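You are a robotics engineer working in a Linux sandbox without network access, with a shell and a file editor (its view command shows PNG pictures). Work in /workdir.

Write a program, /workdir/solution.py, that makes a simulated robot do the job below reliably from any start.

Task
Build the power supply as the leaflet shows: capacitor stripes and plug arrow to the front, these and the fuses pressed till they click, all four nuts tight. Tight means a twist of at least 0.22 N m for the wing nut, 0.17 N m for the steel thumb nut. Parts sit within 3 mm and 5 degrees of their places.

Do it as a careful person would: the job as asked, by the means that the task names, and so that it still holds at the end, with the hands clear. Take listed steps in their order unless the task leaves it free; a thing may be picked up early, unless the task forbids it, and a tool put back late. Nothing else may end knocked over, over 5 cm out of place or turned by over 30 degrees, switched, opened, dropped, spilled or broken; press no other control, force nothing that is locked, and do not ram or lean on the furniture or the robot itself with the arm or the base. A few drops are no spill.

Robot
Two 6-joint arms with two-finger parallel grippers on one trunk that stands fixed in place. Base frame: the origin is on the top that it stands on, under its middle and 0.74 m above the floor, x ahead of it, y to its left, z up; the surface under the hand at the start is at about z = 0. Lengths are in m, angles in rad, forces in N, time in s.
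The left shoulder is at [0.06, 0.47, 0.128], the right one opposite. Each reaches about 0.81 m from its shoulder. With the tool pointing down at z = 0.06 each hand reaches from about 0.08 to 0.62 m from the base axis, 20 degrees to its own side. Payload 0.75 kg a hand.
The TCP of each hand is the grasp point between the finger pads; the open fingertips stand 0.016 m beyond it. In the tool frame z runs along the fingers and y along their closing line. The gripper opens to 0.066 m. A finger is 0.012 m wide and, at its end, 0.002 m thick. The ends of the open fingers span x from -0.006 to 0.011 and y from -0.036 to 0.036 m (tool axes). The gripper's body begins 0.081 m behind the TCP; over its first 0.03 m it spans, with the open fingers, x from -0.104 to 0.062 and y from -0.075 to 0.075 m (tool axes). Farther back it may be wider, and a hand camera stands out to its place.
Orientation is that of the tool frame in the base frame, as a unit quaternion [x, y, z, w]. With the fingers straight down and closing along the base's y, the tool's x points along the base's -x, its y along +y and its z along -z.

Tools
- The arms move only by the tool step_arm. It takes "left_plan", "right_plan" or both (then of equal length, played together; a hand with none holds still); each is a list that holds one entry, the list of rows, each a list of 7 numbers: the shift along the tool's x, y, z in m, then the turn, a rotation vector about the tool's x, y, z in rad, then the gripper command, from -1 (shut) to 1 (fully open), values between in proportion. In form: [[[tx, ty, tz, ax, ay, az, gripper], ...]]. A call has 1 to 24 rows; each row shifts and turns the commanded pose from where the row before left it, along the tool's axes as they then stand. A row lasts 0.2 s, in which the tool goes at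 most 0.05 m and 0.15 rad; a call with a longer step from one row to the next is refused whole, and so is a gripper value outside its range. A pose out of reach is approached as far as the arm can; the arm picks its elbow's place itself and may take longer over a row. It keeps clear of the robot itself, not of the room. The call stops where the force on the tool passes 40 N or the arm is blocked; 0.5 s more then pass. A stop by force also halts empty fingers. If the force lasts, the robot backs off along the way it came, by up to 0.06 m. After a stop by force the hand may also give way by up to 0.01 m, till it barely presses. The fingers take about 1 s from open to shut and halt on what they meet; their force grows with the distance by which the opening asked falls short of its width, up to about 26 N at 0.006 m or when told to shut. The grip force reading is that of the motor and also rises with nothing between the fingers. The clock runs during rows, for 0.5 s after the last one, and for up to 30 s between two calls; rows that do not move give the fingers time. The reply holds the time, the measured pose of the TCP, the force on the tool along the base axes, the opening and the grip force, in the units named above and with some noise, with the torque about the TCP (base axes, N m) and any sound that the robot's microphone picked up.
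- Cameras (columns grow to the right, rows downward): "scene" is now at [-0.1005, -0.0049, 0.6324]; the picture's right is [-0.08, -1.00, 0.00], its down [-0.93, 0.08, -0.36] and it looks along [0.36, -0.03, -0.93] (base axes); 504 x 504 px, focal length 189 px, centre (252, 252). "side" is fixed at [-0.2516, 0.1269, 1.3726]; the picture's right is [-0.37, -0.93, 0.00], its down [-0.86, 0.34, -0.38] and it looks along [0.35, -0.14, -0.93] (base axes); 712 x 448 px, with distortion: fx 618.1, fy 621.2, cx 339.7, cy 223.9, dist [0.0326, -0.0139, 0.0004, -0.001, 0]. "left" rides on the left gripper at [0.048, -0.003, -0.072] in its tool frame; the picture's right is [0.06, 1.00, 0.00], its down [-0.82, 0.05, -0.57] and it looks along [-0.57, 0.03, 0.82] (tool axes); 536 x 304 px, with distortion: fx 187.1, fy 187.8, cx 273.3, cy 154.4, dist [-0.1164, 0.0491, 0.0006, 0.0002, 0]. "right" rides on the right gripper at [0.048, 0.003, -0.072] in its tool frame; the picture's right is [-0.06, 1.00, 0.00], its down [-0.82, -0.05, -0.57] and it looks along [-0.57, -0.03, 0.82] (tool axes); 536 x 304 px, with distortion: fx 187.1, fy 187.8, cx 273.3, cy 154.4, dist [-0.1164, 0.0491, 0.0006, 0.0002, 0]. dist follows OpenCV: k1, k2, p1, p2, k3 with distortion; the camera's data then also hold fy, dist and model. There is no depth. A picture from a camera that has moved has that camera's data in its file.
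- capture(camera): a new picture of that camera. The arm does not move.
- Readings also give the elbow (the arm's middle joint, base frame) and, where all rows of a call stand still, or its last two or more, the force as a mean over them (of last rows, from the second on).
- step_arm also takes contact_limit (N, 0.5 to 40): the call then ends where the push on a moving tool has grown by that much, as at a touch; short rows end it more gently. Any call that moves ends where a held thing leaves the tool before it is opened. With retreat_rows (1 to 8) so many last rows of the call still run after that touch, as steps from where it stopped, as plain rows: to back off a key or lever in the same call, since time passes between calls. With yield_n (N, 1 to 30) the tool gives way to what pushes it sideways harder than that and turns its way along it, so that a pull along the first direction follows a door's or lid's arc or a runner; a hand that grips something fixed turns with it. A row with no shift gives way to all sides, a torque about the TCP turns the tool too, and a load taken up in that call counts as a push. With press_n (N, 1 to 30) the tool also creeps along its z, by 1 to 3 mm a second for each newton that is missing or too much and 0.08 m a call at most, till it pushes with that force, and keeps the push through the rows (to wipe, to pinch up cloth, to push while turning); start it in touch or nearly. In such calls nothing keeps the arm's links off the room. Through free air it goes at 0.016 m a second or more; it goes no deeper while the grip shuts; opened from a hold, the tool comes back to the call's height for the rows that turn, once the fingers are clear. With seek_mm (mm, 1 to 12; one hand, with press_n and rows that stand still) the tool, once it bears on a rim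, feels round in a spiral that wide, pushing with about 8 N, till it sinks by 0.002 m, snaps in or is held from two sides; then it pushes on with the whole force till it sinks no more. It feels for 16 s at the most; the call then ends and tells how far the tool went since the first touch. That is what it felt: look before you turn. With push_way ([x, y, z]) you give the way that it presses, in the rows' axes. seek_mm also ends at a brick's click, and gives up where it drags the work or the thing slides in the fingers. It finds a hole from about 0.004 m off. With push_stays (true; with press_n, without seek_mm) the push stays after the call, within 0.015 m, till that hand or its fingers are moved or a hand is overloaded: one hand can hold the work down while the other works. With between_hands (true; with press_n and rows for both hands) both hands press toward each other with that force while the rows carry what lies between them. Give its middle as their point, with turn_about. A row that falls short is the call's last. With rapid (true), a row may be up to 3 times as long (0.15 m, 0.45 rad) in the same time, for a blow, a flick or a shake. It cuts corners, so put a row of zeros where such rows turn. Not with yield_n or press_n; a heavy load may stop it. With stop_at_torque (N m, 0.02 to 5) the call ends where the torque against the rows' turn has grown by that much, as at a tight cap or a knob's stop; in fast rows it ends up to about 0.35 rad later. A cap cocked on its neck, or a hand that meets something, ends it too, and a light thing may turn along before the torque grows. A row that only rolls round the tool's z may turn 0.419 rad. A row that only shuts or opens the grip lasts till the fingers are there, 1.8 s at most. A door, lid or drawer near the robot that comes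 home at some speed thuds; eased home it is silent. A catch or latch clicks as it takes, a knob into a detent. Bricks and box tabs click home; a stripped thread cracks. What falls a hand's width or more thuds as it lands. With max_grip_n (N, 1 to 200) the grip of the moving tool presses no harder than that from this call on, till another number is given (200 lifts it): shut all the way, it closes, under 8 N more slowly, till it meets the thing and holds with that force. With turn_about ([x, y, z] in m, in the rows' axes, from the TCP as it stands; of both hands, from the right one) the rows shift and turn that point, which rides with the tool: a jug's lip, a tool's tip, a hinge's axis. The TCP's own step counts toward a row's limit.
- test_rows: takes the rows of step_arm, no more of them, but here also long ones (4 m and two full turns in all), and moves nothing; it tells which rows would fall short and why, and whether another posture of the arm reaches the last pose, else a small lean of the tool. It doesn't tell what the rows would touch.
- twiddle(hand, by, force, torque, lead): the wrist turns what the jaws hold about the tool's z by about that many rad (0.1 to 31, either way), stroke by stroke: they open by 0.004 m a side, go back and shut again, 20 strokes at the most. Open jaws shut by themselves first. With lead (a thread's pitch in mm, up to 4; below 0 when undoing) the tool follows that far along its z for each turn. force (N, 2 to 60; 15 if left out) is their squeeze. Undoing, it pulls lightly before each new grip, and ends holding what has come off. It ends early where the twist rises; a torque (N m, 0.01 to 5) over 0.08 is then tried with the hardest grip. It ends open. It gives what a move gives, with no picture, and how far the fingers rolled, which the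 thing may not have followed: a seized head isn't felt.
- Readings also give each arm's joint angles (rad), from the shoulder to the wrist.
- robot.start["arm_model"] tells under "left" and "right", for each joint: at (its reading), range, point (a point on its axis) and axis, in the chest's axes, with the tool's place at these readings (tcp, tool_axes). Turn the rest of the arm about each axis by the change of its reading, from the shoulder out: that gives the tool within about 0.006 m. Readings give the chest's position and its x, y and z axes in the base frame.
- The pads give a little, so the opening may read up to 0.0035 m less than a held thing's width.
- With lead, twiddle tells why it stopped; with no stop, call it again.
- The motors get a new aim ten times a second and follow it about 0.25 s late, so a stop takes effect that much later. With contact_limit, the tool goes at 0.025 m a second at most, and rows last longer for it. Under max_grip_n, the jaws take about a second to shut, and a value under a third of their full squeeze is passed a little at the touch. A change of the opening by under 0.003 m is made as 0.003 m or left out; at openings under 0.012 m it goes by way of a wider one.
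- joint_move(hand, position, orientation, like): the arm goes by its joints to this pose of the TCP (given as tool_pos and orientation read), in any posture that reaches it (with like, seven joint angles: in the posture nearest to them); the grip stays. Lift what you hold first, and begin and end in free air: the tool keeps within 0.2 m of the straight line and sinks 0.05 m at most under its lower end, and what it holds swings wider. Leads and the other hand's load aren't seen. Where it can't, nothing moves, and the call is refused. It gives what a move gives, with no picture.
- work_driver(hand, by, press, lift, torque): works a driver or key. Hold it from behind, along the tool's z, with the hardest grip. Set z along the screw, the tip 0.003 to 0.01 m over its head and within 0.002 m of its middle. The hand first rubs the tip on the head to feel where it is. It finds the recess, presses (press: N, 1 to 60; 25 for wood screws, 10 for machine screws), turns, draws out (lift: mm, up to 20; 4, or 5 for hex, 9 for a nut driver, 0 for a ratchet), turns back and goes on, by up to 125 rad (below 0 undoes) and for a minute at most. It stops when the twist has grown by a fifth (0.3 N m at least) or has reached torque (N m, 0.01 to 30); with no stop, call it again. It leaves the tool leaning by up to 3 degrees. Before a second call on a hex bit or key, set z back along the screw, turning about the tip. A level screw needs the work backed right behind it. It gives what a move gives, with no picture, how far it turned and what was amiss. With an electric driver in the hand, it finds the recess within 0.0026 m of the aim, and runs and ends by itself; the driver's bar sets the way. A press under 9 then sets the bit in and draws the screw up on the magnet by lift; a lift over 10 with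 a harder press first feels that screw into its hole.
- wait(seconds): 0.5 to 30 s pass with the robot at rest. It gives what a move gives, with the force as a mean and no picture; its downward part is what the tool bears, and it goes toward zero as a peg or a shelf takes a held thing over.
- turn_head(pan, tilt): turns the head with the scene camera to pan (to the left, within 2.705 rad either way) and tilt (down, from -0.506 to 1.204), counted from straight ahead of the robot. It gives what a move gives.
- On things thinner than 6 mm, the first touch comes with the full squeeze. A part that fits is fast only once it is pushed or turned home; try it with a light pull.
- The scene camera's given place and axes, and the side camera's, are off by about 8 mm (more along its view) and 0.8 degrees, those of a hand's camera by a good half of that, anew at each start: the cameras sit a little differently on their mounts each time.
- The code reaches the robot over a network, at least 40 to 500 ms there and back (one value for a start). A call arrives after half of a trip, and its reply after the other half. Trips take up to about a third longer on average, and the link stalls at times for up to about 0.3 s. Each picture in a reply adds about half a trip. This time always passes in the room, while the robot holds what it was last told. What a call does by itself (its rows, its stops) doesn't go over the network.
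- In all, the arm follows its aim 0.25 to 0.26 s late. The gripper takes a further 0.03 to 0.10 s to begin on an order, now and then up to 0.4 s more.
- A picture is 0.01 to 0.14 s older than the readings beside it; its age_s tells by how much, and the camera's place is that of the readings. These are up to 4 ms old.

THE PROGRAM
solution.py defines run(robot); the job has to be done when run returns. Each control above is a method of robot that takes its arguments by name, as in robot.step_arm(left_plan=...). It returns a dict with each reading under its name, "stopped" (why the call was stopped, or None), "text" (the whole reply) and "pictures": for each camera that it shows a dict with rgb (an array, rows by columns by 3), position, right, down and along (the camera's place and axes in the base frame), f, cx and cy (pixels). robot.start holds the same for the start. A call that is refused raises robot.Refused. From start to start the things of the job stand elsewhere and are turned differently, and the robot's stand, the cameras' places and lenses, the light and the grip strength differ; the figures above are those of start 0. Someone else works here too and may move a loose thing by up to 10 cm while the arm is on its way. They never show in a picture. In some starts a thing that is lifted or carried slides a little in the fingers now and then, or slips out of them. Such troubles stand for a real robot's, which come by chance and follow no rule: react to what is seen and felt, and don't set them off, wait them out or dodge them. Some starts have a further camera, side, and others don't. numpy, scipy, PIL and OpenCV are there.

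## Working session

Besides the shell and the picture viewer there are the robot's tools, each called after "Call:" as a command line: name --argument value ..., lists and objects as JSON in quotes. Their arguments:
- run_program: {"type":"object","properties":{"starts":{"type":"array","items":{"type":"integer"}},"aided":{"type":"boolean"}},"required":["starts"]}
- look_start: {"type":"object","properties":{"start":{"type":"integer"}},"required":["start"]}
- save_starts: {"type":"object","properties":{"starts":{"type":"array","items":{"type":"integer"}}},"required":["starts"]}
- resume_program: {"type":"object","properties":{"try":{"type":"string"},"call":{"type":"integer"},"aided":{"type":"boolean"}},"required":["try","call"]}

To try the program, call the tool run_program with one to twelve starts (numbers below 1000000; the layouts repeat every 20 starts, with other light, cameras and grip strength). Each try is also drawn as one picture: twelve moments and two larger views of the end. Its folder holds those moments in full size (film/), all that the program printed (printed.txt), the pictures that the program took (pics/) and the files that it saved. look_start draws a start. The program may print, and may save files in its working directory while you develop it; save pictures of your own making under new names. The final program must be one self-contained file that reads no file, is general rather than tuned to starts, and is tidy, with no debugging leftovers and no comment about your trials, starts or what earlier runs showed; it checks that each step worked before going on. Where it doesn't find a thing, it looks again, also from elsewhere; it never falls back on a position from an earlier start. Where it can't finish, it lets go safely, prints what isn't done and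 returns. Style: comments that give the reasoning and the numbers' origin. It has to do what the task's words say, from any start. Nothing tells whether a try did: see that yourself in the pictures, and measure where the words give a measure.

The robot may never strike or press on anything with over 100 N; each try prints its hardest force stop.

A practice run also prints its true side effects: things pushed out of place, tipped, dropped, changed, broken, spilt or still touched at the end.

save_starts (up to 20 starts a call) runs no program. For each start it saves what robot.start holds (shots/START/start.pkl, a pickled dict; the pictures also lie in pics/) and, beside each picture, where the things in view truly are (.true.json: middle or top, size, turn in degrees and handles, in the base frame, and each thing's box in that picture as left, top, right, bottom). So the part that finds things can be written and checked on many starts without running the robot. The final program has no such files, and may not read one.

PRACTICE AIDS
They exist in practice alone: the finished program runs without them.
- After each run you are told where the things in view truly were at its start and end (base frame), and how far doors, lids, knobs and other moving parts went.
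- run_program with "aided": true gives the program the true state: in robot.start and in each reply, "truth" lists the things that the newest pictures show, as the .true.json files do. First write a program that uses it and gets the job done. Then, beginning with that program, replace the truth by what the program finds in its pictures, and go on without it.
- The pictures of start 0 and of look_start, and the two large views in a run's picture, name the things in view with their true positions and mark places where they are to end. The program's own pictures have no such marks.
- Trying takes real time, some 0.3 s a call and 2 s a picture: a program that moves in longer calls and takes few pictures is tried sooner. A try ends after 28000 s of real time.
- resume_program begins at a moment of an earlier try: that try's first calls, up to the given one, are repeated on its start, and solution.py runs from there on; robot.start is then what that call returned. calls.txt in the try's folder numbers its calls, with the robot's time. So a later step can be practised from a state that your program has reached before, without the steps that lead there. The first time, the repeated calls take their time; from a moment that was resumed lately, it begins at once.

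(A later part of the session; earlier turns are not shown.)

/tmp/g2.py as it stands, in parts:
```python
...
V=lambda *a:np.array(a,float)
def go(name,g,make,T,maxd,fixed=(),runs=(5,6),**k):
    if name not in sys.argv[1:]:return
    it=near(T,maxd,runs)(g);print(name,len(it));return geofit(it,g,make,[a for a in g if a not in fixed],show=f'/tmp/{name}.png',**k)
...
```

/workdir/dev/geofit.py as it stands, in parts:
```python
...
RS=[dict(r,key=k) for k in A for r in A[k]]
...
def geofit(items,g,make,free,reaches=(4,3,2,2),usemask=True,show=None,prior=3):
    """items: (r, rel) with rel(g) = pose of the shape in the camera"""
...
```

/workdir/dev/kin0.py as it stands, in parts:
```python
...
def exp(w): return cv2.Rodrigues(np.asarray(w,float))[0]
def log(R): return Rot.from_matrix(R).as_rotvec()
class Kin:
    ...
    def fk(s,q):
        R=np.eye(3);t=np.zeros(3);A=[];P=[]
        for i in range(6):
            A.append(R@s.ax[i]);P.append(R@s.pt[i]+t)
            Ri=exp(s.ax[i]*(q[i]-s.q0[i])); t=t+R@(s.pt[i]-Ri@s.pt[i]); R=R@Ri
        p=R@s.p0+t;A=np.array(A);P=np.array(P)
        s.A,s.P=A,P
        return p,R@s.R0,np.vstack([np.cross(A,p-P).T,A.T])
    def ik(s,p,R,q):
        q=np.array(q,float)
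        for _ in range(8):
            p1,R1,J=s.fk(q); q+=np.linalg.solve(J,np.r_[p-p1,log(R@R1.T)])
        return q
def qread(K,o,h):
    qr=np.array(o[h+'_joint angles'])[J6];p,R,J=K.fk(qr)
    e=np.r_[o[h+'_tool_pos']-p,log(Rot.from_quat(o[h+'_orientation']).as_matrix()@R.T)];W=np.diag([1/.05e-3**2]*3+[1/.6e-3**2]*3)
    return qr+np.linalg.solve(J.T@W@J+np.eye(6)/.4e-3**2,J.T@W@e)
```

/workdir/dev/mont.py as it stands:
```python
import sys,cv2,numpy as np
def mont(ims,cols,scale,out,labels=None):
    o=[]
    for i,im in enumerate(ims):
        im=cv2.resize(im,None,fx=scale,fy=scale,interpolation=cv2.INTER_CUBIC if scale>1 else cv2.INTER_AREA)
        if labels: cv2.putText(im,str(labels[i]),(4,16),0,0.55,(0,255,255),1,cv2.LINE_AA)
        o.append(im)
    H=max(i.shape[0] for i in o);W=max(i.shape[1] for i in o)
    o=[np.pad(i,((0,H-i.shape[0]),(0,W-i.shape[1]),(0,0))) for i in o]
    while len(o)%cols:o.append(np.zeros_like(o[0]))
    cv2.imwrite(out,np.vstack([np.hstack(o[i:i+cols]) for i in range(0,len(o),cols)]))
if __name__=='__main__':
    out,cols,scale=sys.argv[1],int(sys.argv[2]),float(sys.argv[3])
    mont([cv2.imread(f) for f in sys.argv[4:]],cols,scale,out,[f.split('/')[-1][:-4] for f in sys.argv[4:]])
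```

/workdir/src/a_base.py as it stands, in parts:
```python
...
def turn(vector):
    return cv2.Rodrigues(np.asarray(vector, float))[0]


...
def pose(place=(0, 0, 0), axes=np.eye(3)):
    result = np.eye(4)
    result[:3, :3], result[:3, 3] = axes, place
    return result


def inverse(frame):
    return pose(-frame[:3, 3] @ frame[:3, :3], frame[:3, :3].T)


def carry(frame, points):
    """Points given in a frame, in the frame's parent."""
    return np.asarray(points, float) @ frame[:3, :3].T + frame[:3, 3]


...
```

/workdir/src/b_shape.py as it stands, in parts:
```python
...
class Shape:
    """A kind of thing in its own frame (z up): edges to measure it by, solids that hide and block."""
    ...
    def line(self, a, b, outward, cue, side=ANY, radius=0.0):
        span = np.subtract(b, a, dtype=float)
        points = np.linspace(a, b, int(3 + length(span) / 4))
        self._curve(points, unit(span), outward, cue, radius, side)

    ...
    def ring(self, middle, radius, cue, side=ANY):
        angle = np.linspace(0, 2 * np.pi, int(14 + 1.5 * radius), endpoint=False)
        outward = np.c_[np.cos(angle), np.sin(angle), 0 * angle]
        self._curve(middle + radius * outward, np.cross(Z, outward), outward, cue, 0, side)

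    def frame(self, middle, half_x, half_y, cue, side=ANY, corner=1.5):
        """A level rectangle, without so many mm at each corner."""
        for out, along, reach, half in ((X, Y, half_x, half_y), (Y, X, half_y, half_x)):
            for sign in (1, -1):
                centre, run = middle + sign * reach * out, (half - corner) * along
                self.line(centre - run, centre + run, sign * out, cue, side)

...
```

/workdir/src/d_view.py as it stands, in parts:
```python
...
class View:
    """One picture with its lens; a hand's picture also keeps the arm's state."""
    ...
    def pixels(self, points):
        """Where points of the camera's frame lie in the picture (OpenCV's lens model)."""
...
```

View /tmp/m.png

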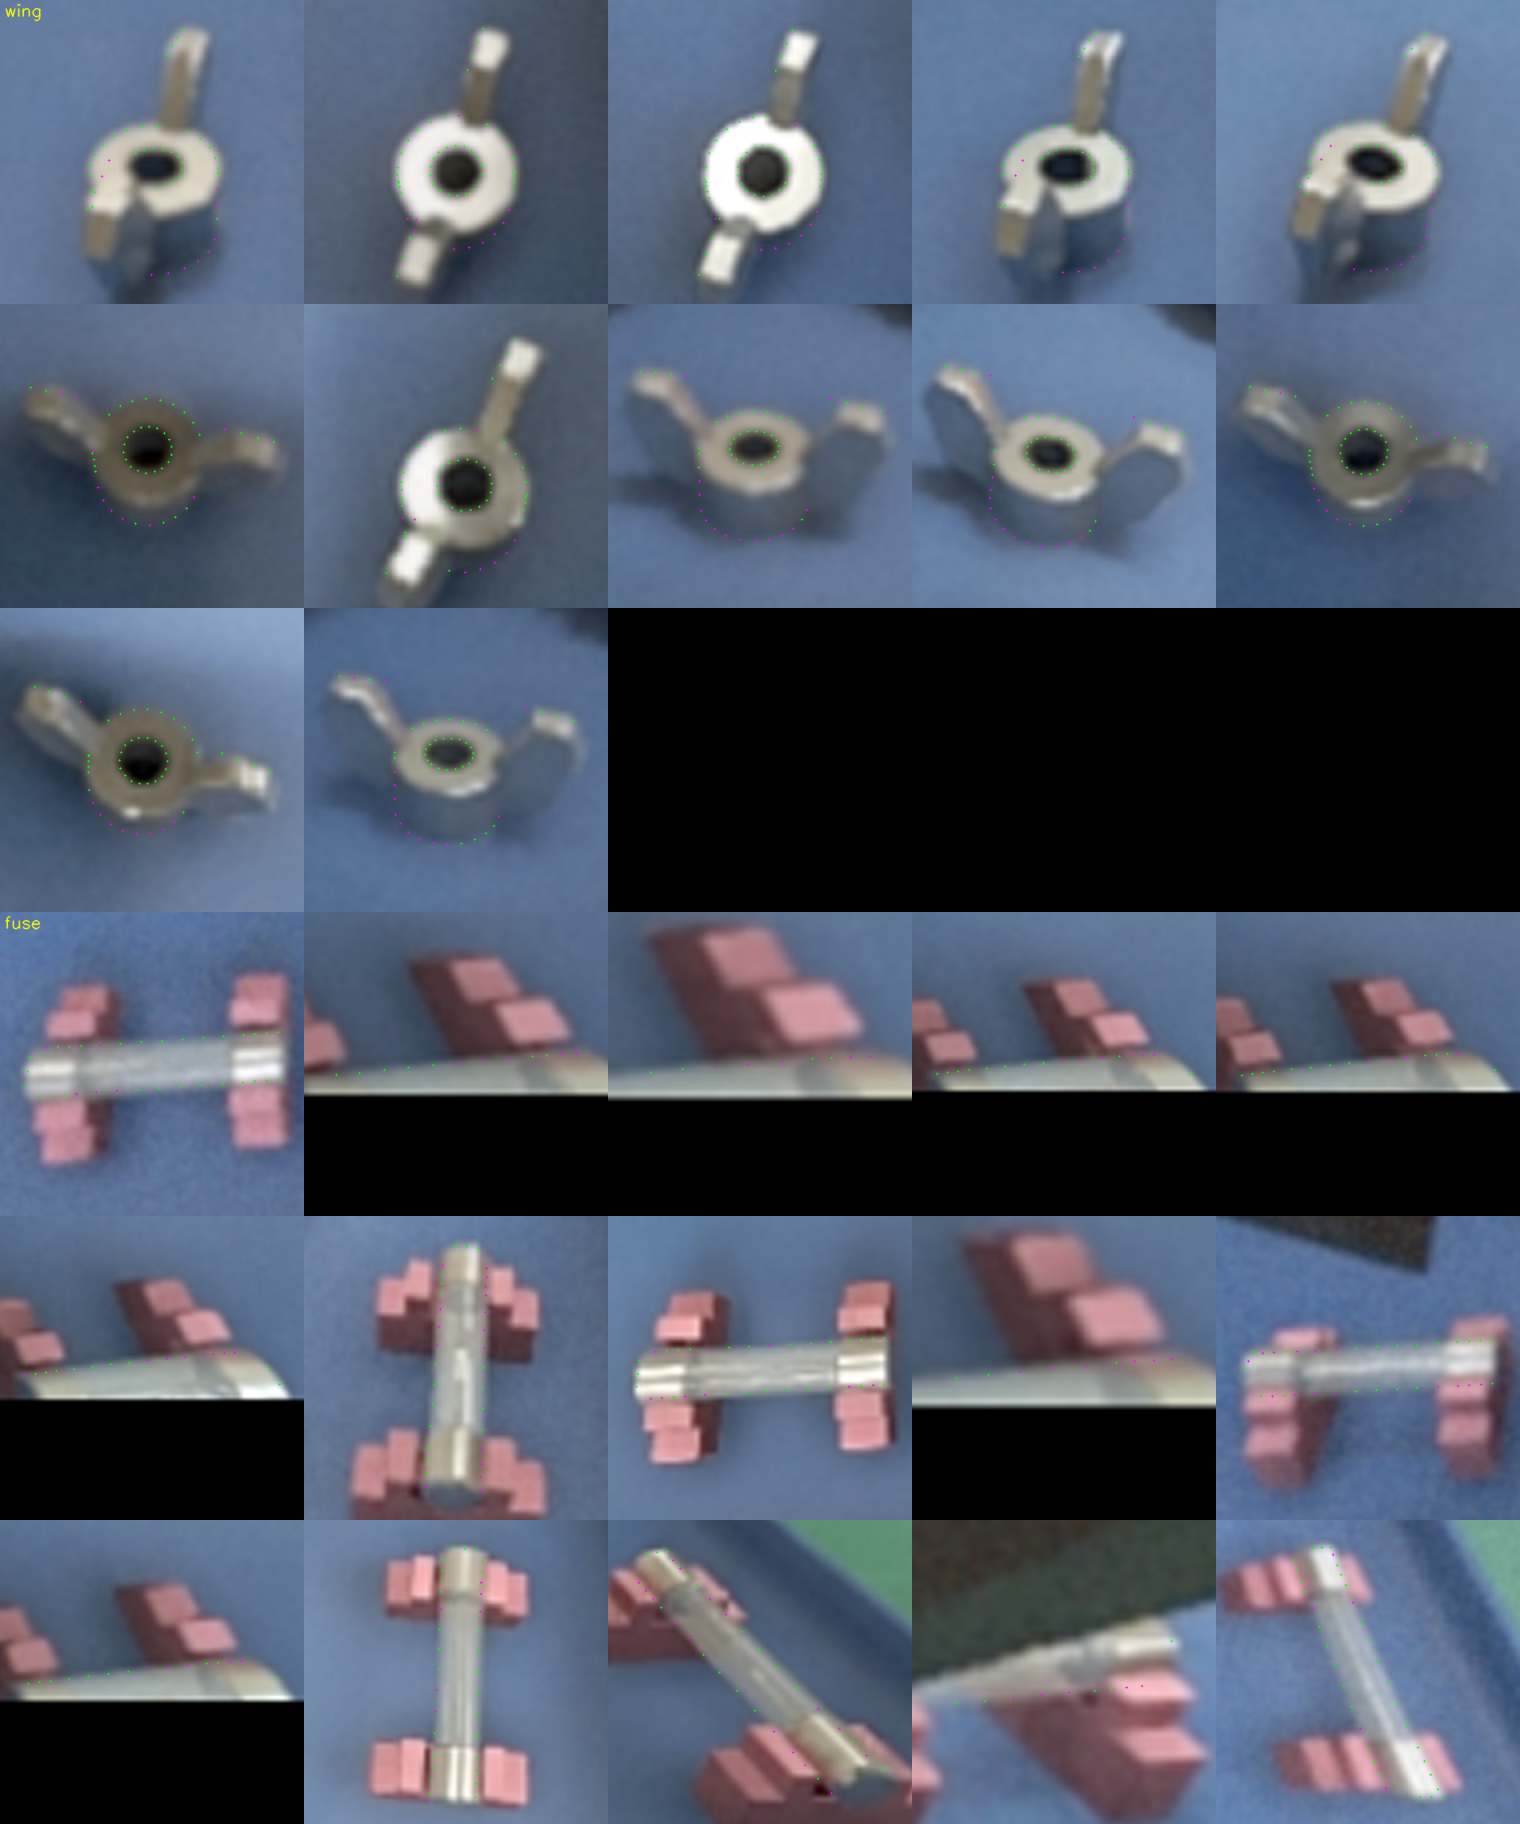

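View /tmp/m2.png

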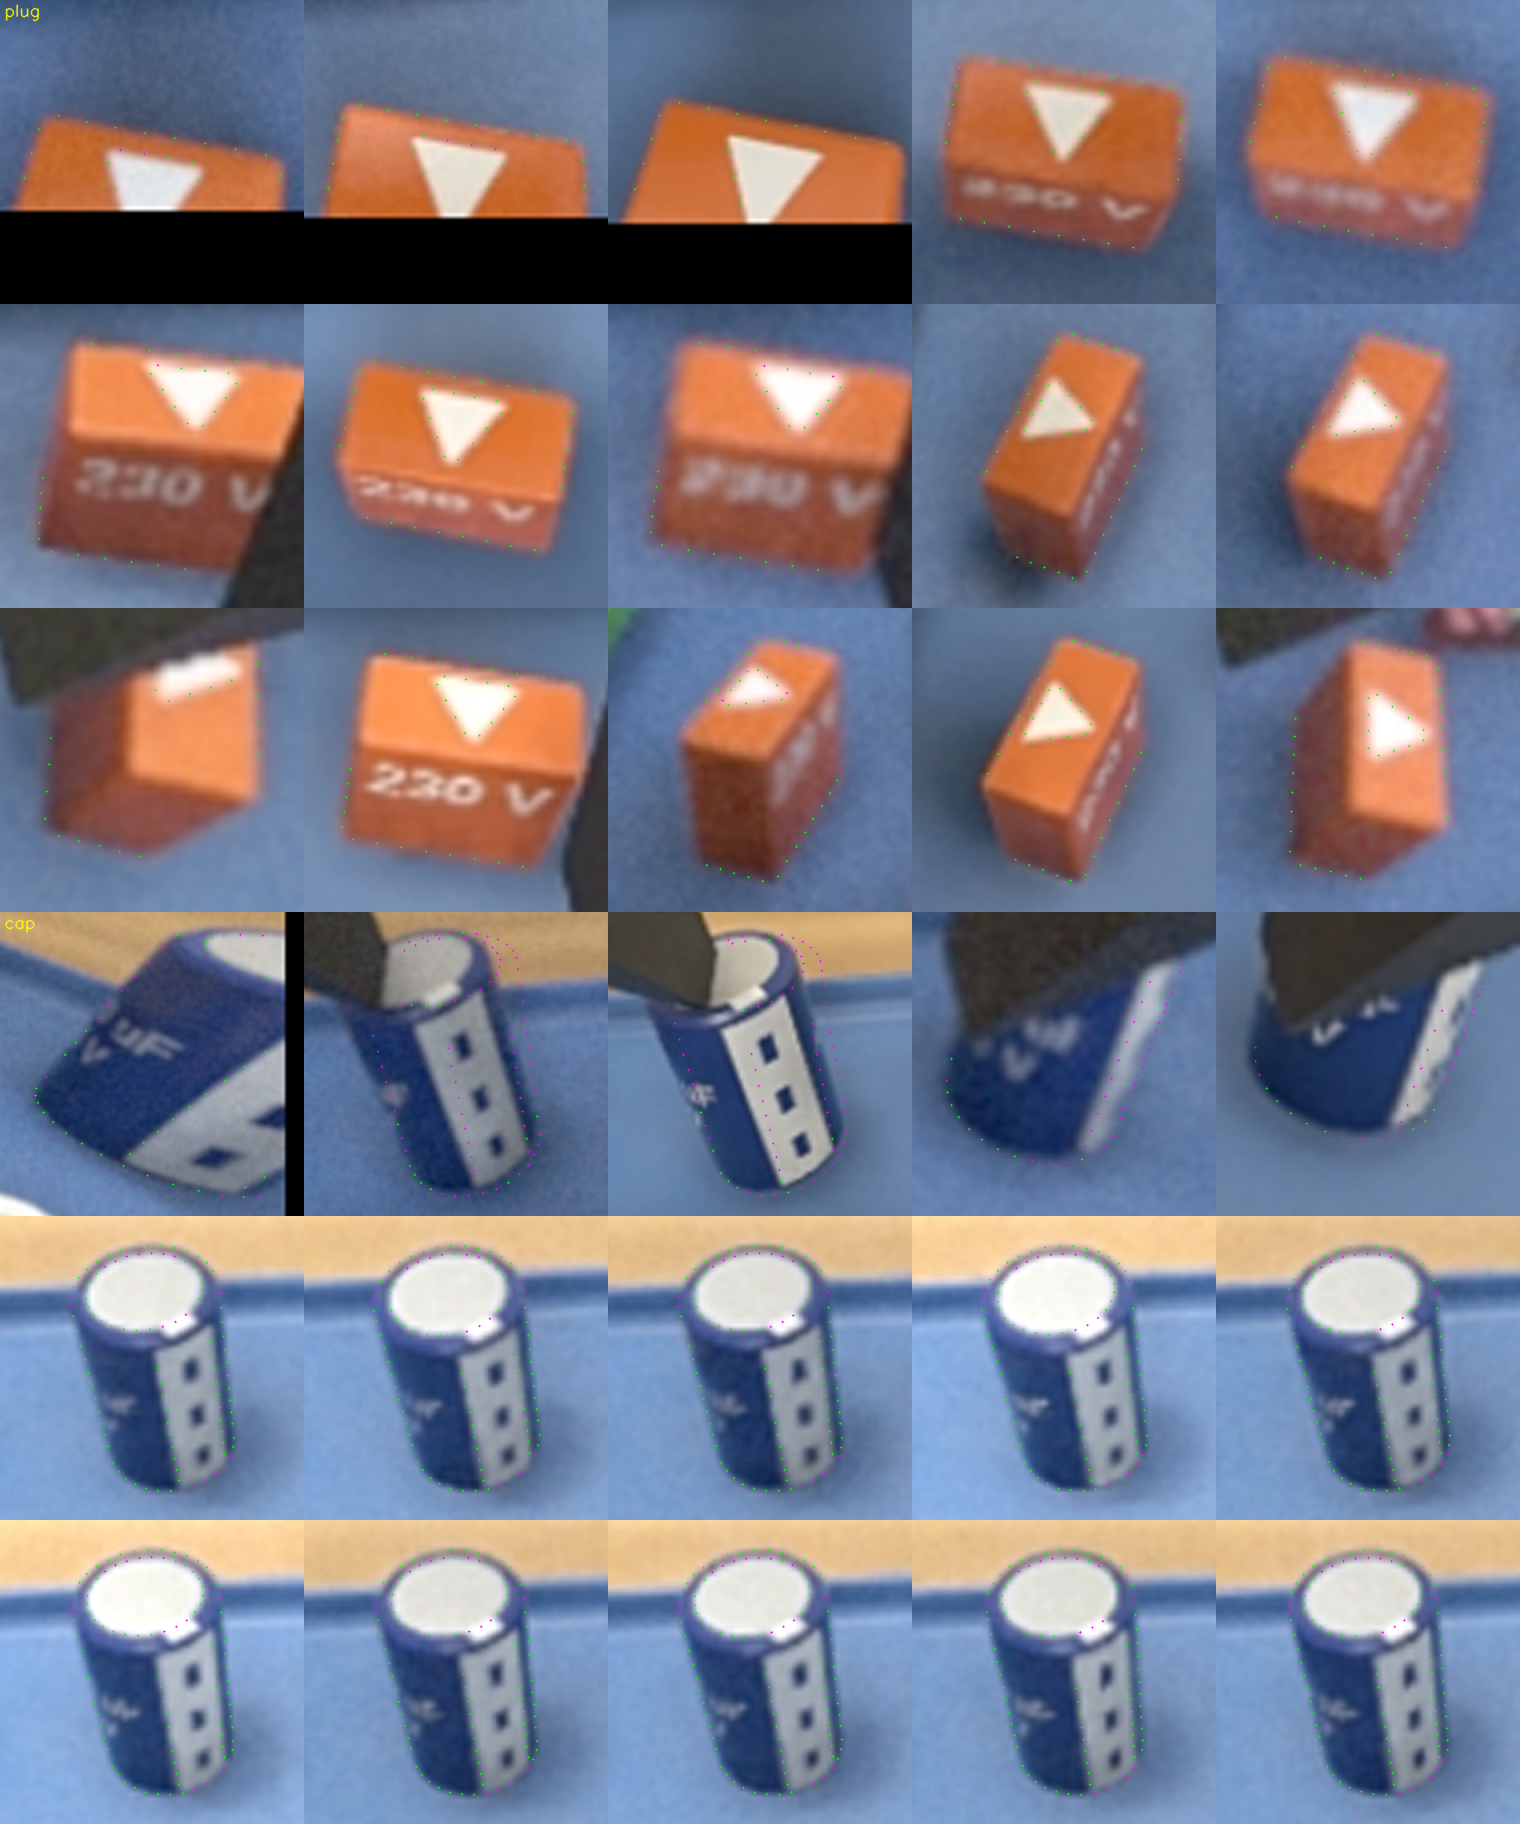

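```bash
cd /workdir && cat >> /tmp/g2.py <<'E'
BT=lambda g:pose((307,-330,15))
def board(g):
    s=Shape();s.frame(V(0,0,g['h']),g['hx'],g['hx'],GREEN,FAR,4);s.frame(V(0,0,g['z0']),g['hx'],g['hx'],GREEN,NEAR,4)
    for a in(1,-1):
        for b in(1,-1):s.ring(V(a*g['c'],b*g['c'],g['hh']),g['rh'],-GREEN)
    s.box(0,0,7,24,0,32);return s
go('board',dict(h=1.6,z0=1,hx=61,c=53,rh=3,hh=1.4),board,BT,200)
def rings(g):
    s=Shape()
    for b in(1,-1):
        s.ring(V(g['x'],b*g['y'],g['h']),g['ro'],-GREEN,FAR);s.ring(V(g['x'],b*g['y'],g['h']),g['ri'],GREEN,NEAR)
        s.ring(V(g['x'],b*g['y'],1.6),g['ro'],-GREEN,NEAR);s.ring(V(g['x'],b*g['y'],1.6),g['ri2'],GREEN,FAR)
    s.box(0,0,7,24,0,32);return s
go('rings',dict(x=30,y=22,h=6,ro=15,ri=13,ri2=13),rings,BT,170)
def sock(g):
    s=Shape();s.frame(V(g['x'],g['y'],g['h']),g['ox'],g['oy'],LIGHT);s.frame(V(g['x'],g['y'],g['h']),g['ix'],g['iy'],-LIGHT);return s
go('sock',dict(x=-48.3,y=-14,h=9,ox=8.8,oy=14.8,ix=6.3,iy=12.3),sock,BT,170,reaches=(2,2,1.5))
def clips(g):
    s=Shape()
    for c in(1,-1):
      for b in(1,-1):
        y=c*g['y']+b*g['d']
        for a in(1,-1):
            s.line((g['x']+a*g['w'],y-2,g['h']),(g['x']+a*g['w'],y+2,g['h']),a*X,-GREEN,FAR)
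            for e in(1,-1):s.line((g['x']+a*4,y+e*g['hw'],g['h']-1.5),(g['x']+a*5.5,y+e*g['hw'],g['h']),e*Y,-GREEN,FAR)
    s.box(0,0,7,24,0,32);return s
go('clips',dict(x=-27,y=22,d=12.5,w=6.5,h=9,hw=3),clips,BT,160,reaches=(3,2,2))
def sink(g):
    s=Shape();s.frame(V(g['x'],g['y'],g['h']),g['hx'],g['hy'],-GREEN,FAR);s.frame(V(g['x'],g['y'],1.6),g['hx'],g['hy'],-GREEN,NEAR);return s
go('sink',dict(x=0,y=0,h=31.5,hx=7,hy=24),sink,BT,160,usemask=False)
def chassis(g):
    s=Shape();s.line((g['xb'],-88,0),(g['xb'],88,0),X,WARM,FAR);
    for b in(1,-1):s.line((-55,b*g['y'],0),(55,b*g['y'],0),b*Y,WARM,FAR);s.line((-55,b*g['y2'],0),(55,b*g['y2'],0),b*Y,LIGHT,NEAR)
    s.line((g['xf'],-105,0),(g['xf'],105,0),-X,LIGHT,FAR);s.line((g['xf2'],-105,g['h']),(g['xf2'],105,g['h']),-X,LIGHT,NEAR);s.line((g['xo'],-105,g['h']),(g['xo'],105,g['h']),-X,-LIGHT,FAR)
    return s
go('chassis',dict(xb=76.6,y=111.6,y2=111.6,xf=-75,xf2=-75,h=16,xo=-77),chassis,lambda g:pose((266,-15,14)),200)
E
export OMP_NUM_THREADS=1 OPENBLAS_NUM_THREADS=1; python3 /tmp/g2.py board rings sock clips sink chassis; python3 dev/mont.py /tmp/m.png 1 0.8 /tmp/sock.png /tmp/clips.png;python3 dev/mont.py /tmp/m2.png 1 0.8 /tmp/rings.png /tmp/sink.png
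```

```text
board 35
{'h': 1.89, 'z0': 0.97, 'hx': 60.79, 'c': 53.03, 'rh': 3.17, 'hh': 1.6}
sd [0.03 0.04 0.01 0.01 0.01 0.03]
curves [(0, 717, 0.82, 0.05), (1, 292, 0.9, -0.09), (2, 541, 0.96, -0.1), (3, 639, 0.95, 0.09), (5, 417, 0.88, 0.07), (6, 292, 0.76, 0.11), (8, 428, 0.61, -0.24), (9, 301, 0.55, -0.33), (10, 493, 0.83, -0.0), (11, 425, 0.69, -0.09)]
rings 20
{'x': 30.02, 'y': 21.99, 'h': 6.33, 'ro': 15.22, 'ri': 12.97, 'ri2': 14.9}
sd [0.03 0.02 0.07 0.03 0.04 0.04]
curves [(0, 312, 0.8, 0.15), (1, 155, 0.32, 0.99), (2, 149, 0.36, -0.63), (3, 304, 0.3, -0.09), (4, 220, 0.59, -0.09), (5, 101, 0.56, -0.05), (6, 110, 0.44, -0.28), (7, 218, 0.3, 0.37)]
sock 20
{'x': -48.02, 'y': -14.06, 'h': 8.81, 'ox': 8.82, 'oy': 14.76, 'ix': 6.37, 'iy': 12.45}
sd [0.02 0.03 0.04 0.03 0.03 0.03 0.04]
curves [(0, 153, 0.99, -0.01), (1, 115, 0.96, -0.0), (2, 80, 0.94, 0.07), (3, 97, 0.99, 0.02), (4, 131, 0.97, -0.0), (5, 103, 0.99, -0.01), (6, 66, 1.0, -0.05), (7, 79, 0.91, -0.03)]
clips 17
{'x': -27.07, 'y': 21.97, 'd': 12.5, 'w': 6.47, 'h': 9.58, 'hw': 3.0}
sd [0.02 0.03 0.03 0.03 0.06 0.03]
curves [(0, 45, 0.93, 0.05), (1, 27, 1.0, -0.13), (2, 27, 1.0, 0.11), (3, 40, 0.9, -0.06), (4, 24, 0.79, 0.0), (5, 27, 0.89, -0.04), (6, 48, 0.92, -0.07), (7, 24, 1.0, -0.18), (8, 31, 0.94, 0.01), (9, 28, 0.96, -0.05), (10, 21, 0.86, -0.07), (11, 24, 0.79, 0.01), (12, 48, 1.0, -0.02), (14, 51, 0.88, 0.13), (15, 33, 1.0, 0.08), (17, 48, 0.77, 0.17), (18, 43, 0.95, 0.11), (20, 46, 0.83, 0.27), (21, 40, 0.5, 0.4), (23, 47, 0.53, 0.14)]
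sink 17
{'x': -0.39, 'y': 0.02, 'h': 32.03, 'hx': 6.4, 'hy': 23.77}
sd [0.04 0.05 0.1  0.06 0.06]
curves [(0, 168, 0.29, 0.02), (1, 70, 0.8, 0.07), (2, 40, 0.57, 0.2), (3, 85, 0.42, -0.05), (4, 70, 0.07, -0.92), (5, 168, 0.27, -0.04), (6, 45, 0.16, -0.87)]
chassis 206
{'xb': 76.62, 'y': 111.57, 'y2': 112.04, 'xf': -76.61, 'xf2': -76.5, 'h': 20.44, 'xo': -76.95}
sd [0.01 0.01 0.02 0.01 0.02 0.04 0.02]
curves [(0, 5419, 0.97, 0.0), (1, 1881, 0.98, 0.01), (2, 105, 0.88, 0.07), (3, 1680, 0.98, -0.02), (4, 40, 1.0, -0.07), (5, 1039, 0.78, 0.02), (6, 655, 0.89, -0.02), (7, 1002, 0.38, 0.17)]
```

View /tmp/m.png

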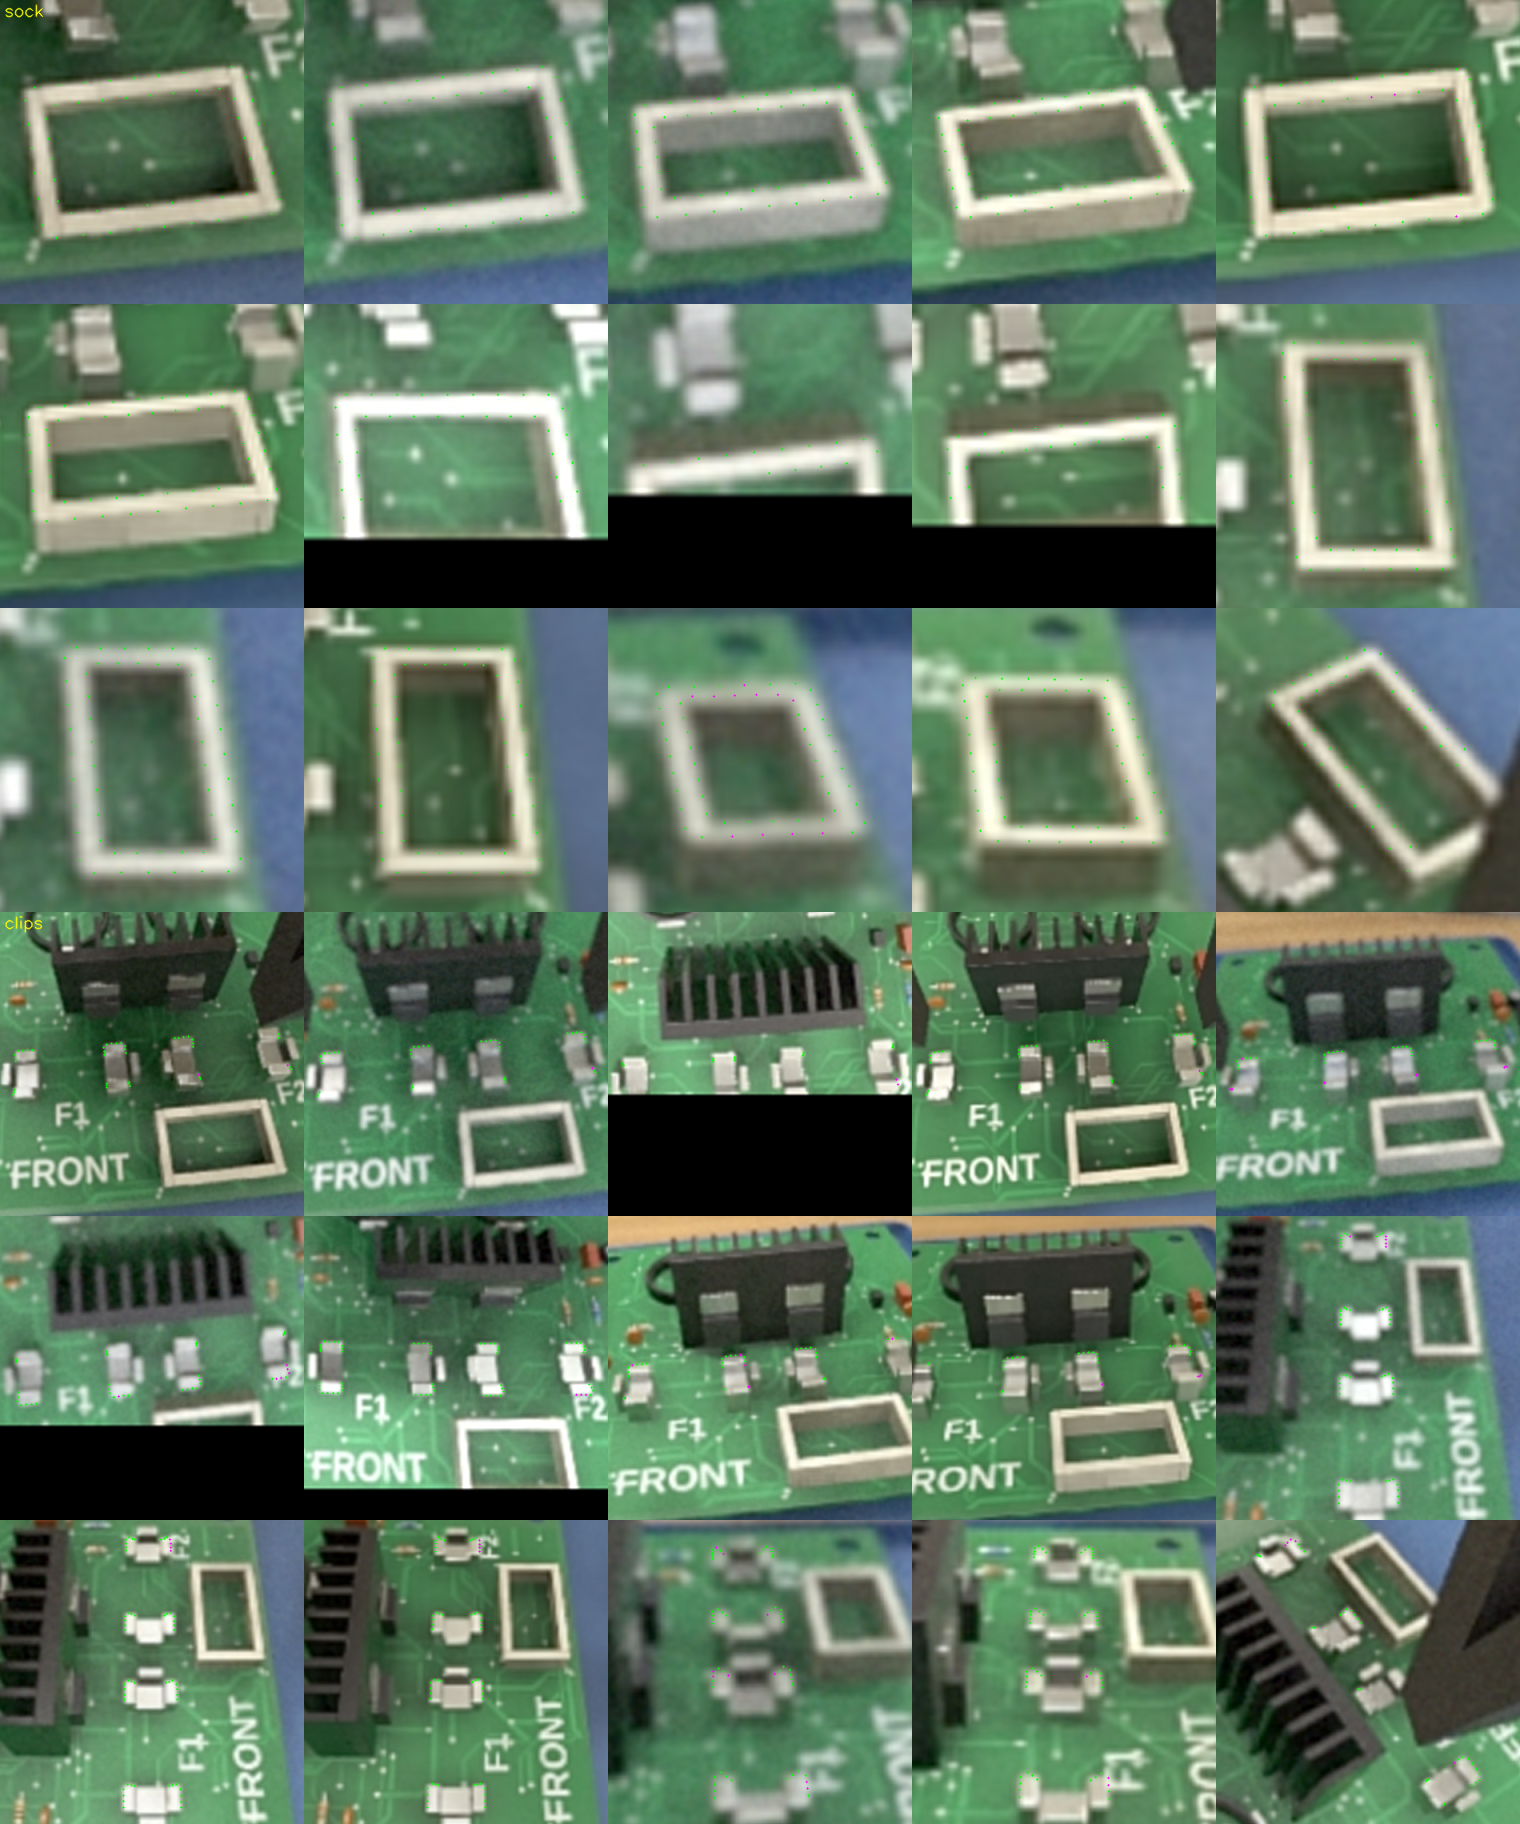

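```bash
cd /workdir
cat > /tmp/f2.py <<'E'
exec(open('/workdir/dev/geofit.py').read())
from scipy.optimize import least_squares
from scipy.ndimage import distance_transform_edt as edt,map_coordinates as mc,binary_fill_holes
D=[]
for r in RS:
    if r['key'][0]!=6 or r['e']['tag']!='finger':continue
    C=r['C'];x=r['x'];M=inverse(pose(C.cm+x[6:9],turn(x[9:12])@C.Rm));w=r['e']['o'][r['key'][2]+'_grip_width']*1e3
    if w<5:continue
    v=View(r['e']['pic']);im=v.rgb;m=(im.max(2)<75)&(im[...,2]-im[...,0]<22)
    n,l=cv2.connectedComponents(cv2.morphologyEx(m.astype(np.uint8),cv2.MORPH_OPEN,np.ones((2,2))));k=np.unique(l[250:]);m=binary_fill_holes(np.isin(l,k[k>0]))
    D.append((v,M,w,edt(~m)-edt(m)))
p0=np.array([[0,3,-45],[2,0,16],[9,1,16],[22,14,-22],[26,28,-36.]])
def pts(p,M,w,v):
    o=[]
    for sg in(1,-1):
        q=(p+Y*w/2)*(1,sg,1);o.append(v.pixels(carry(M,np.vstack([np.linspace(a,b,12) for a,b in zip(q[:-1],q[1:])]))))
    return np.vstack(o)
def res(x):
    p=x.reshape(-1,3);o=[(p-p0).ravel()*.3]
    for v,M,w,d in D:
        u=pts(p,M,w,v);ins=(u>1).all(1)&(u<(534,302)).all(1);o.append(mc(d,u.T[::-1],order=1,mode='nearest')*ins)
    return np.concatenate(o)
s=least_squares(res,p0.ravel(),loss='soft_l1');p=s.x.reshape(-1,3);print(p.round(1),np.median(abs(s.fun)))
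ims=[]
for v,M,w,d in D[::2]:
    o=(255*(v.rgb[...,::-1]/255)**.6).astype(np.uint8).copy()
    for u in pts(p,M,w,v):cv2.circle(o,(int(u[0]+.5),int(u[1]+.5)),1,(0,0,255),-1)
    ims.append(o[::-1,::-1].copy())
mont(ims,3,1,'/tmp/f.png')
E
export OMP_NUM_THREADS=1 OPENBLAS_NUM_THREADS=1; python3 /tmp/f2.py
```

```text
[[-19.7   5.3 -30.7]
 [ -1.8   0.4  17.1]
 [  6.6   1.5  18.2]
 [ 14.3  17.8 -18. ]
 [ 18.5  25.1 -36.3]] 1.1045728607937053
```

View /tmp/f.png

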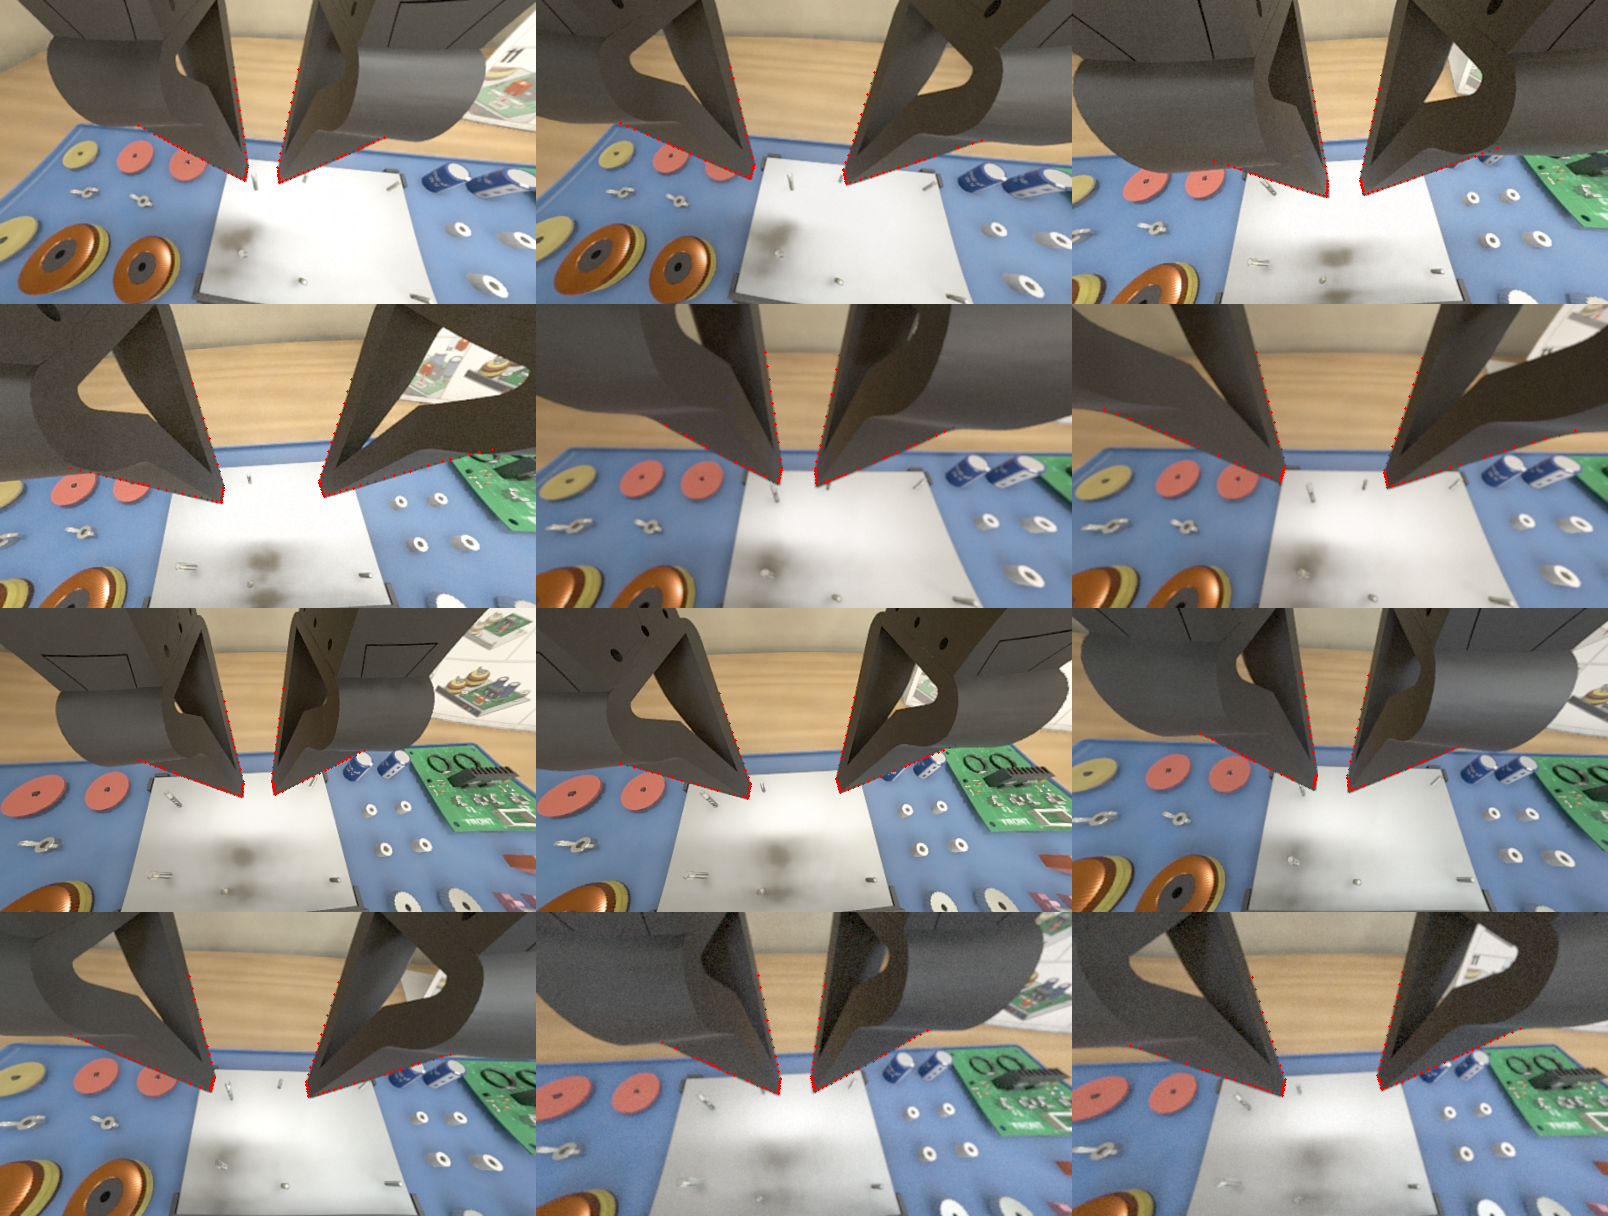

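```bash
cd /workdir && export OMP_NUM_THREADS=1 OPENBLAS_NUM_THREADS=1 && cat > /tmp/k2.py <<'E'
import sys;sys.path.insert(0,'/workdir/dev')
from kin0 import *
import glob
for run in sorted(glob.glob('runs/00[56]*')):
  st,L=pickle.load(open(f'{run}/log.pkl','rb'))
  for h in('left','right'):
    K=Kin(st,h);D=[];qp=None;bad=False
    for e in L:
        if e['h']!=h or e['kind']=='cap' or e.get('tag') in('step','press'):continue
        o=e['o']
        if e['kind']=='jm':bad=False
        if 'out of reach' in o['text'] or o['stopped']:bad=True
        q=qread(K,o,h);qc=K.ik(e['cp'],e['cR'],q)
        if qp is not None and not bad and e['kind']=='go':
            # direction at the end of the straight path
            p9=e['cp']*.85+cp*.15;R9=exp(log(cR@e['cR'].T)*.15)@e['cR'];d=qc-K.ik(p9,R9,qc)
            p,R,J=K.fk(q);rad=lambda a:np.hypot(*(a-K.P[1])[:2])*np.sign((a-K.P[1])[:2]@(p-K.P[1])[:2])
            D.append(np.r_[(qc-q)*1e3,np.where((abs(d)>.006)&(np.sign(d)==np.sign(qc-qp))&(abs(qc-qp)>.05),np.sign(d),0),rad(K.P[2]),rad(K.P[4])])
        qp=qc;cp,cR=e['cp'],e['cR']
    D=np.array(D);s=f'{run[5:]} {h[0]} '
    for j in range(6):
        for sg in(1,-1):
            m=(D[:,6+j]==sg)&(abs(D[:,:6]).max(1)<60)
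            if j in(1,2):
                f=(D[m,13]+D[m,12]-.65) if j==1 else D[m,13]-D[m,12]-.29
                c=np.polyfit(f,D[m,j],1);s+=f'[{c[1]:5.1f} {c[0]:4.0f} s{np.std(D[m,j]-np.polyval(c,f)):.1f}]'
            else:s+=f'{D[m,j].mean():4.1f}({D[m,j].std():.1f})'
        s+='|'
    print(s)
print(D[:,12:].min(0),D[:,12:].max(0))
E
python3 /tmp/k2.py
```

```text
/tmp/k2.py:27: RuntimeWarning: Mean of empty slice.
  else:s+=f'{D[m,j].mean():4.1f}({D[m,j].std():.1f})'
numpy/_core/_methods.py:144: RuntimeWarning: invalid value encountered in scalar divide
  ret = ret.dtype.type(ret / rcount)
numpy/_core/_methods.py:222: RuntimeWarning: Degrees of freedom <= 0 for slice
  ret = _var(a, axis=axis, dtype=dtype, out=out, ddof=ddof,
numpy/_core/_methods.py:180: RuntimeWarning: invalid value encountered in divide
  arrmean = um.true_divide(arrmean, div, out=arrmean,
numpy/_core/_methods.py:214: RuntimeWarning: invalid value encountered in scalar divide
  ret = ret.dtype.type(ret / rcount)
/tmp/k2.py:26: RankWarning: Polyfit may be poorly conditioned
  c=np.polyfit(f,D[m,j],1);s+=f'[{c[1]:5.1f} {c[0]:4.0f} s{np.std(D[m,j]-np.polyval(c,f)):.1f}]'
Traceback (most recent call last):
  File "/tmp/k2.py", line 26, in <module>
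    c=np.polyfit(f,D[m,j],1);s+=f'[{c[1]:5.1f} {c[0]:4.0f} s{np.std(D[m,j]-np.polyval(c,f)):.1f}]'
TypeError: expected non-empty vector for x
```

```bash
cd /workdir && export OMP_NUM_THREADS=1 OPENBLAS_NUM_THREADS=1 && sed -i "s/            if j in(1,2):/            if m.sum()<3:s+=' -- ';continue\n            if j in(1,2):/; s/abs(qc-qp)>.05/abs(qc-qp)>np.array([.015,.045,.025,.015,.015,.015])/; s/abs(d)>.006/abs(d)>.002/" /tmp/k2.py && python3 /tmp/k2.py 2>&1 | tail -20
```

```text
005_start0 l  --  -- | --  -- | --  -- | --  -- | --  -- | --  -- |
005_start0 r  --  -- | --  -- | --  -- | --  -- | --  -- | --  -- |
005_start1 l  0.1(1.5)-4.0(2.1)|[ -8.4  -20 s4.3][-31.3  -31 s1.8]|[ -2.2 -117 s2.5][-10.2   85 s7.8]| 3.0(1.9)-2.3(1.8)| 1.7(5.1)-3.5(2.3)| 2.4(2.8)-7.3(2.2)|
005_start1 r  --  -- | --  -- | --  -- | --  -- | --  -- | --  -- |
005_start2 l  --  -- | --  -- | --  -- | --  -- | --  -- | --  -- |
005_start2 r  1.0(2.1)-1.7(2.0)|[ -6.0  -11 s2.9][-34.4  -48 s1.7]|[  1.3  176 s3.2][-12.1  -78 s5.2]| 2.7(2.5)-1.2(1.9)| 1.7(4.2)-5.4(2.5)| 3.2(3.1)-4.0(3.3)|
005_start3 l  2.3(2.6)-1.9(1.7)|[ -5.1   -9 s2.5][-32.5  -38 s3.0]|[  1.2 -157 s4.2][-11.3 -225 s4.7]| 4.0(2.6)-1.9(2.0)| 1.1(5.5)-8.0(4.3)| 1.2(2.8)-5.0(3.3)|
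005_start3 r  1.8(2.0)-3.2(2.0)|[ -4.9   -5 s3.4][-33.3  -47 s1.6]|[ -0.5  163 s2.5][-15.1  -32 s6.8]| 1.0(2.2)-3.6(2.4)| 5.6(4.5)-1.7(3.2)| 1.2(2.5)-6.7(3.2)|
006_start1 l  2.2(2.0)-1.2(2.8)|[ -5.9  -20 s3.0][-36.9  -72 s8.8]|[  4.5  167 s12.0][ -6.4  347 s12.3]| 7.1(6.2)-0.9(5.5)| 3.6(13.5)-4.4(3.6)| 1.9(6.3)-6.3(5.9)|
006_start1 r  1.6(3.1)-4.0(4.6)|[ -6.8  -10 s3.9][-30.5  -36 s8.2]|[  4.1   84 s7.4][ -5.7  287 s8.3]| 0.3(6.2)-8.1(5.2)| 2.0(9.1)-4.2(4.9)|11.4(5.8) 3.4(7.3)|
006_start3 l  2.1(2.2)-1.7(2.4)|[ -2.0   -2 s2.3][-36.8  -64 s6.9]|[  4.9  122 s11.6][-13.7   97 s10.4]| 8.6(6.7) 0.0(7.0)| 4.1(12.4)-3.8(4.4)| 1.8(7.1)-6.8(5.2)|
006_start3 r -0.6(3.3)-6.8(5.7)|[-13.0  -23 s4.6][-40.4  -47 s7.0]|[ 12.3  130 s7.4][  2.2  367 s5.8]|-4.1(6.7)-12.7(7.3)|-4.5(8.2)-14.0(4.0)| 6.2(8.1)-2.4(7.0)|
006_start4 l  1.1(2.4)-1.7(4.4)|[ -5.3  -21 s2.8][-36.3  -73 s9.7]|[  5.7  136 s11.1][-11.7  242 s13.4]| 5.7(2.9)-3.3(2.6)| 3.8(12.0)-4.5(3.5)| 3.4(3.5)-5.1(3.7)|
006_start4 r  2.8(4.4)-2.7(4.4)|[-14.3  -27 s4.5][-40.6  -48 s8.5]|[ 15.4  139 s6.7][  2.9  365 s6.6]|-2.5(6.5)-11.3(5.5)|-3.9(9.1)-10.0(4.0)|12.9(8.0) 4.7(9.0)|
[-0.127  0.145] [0.208 0.493]
```

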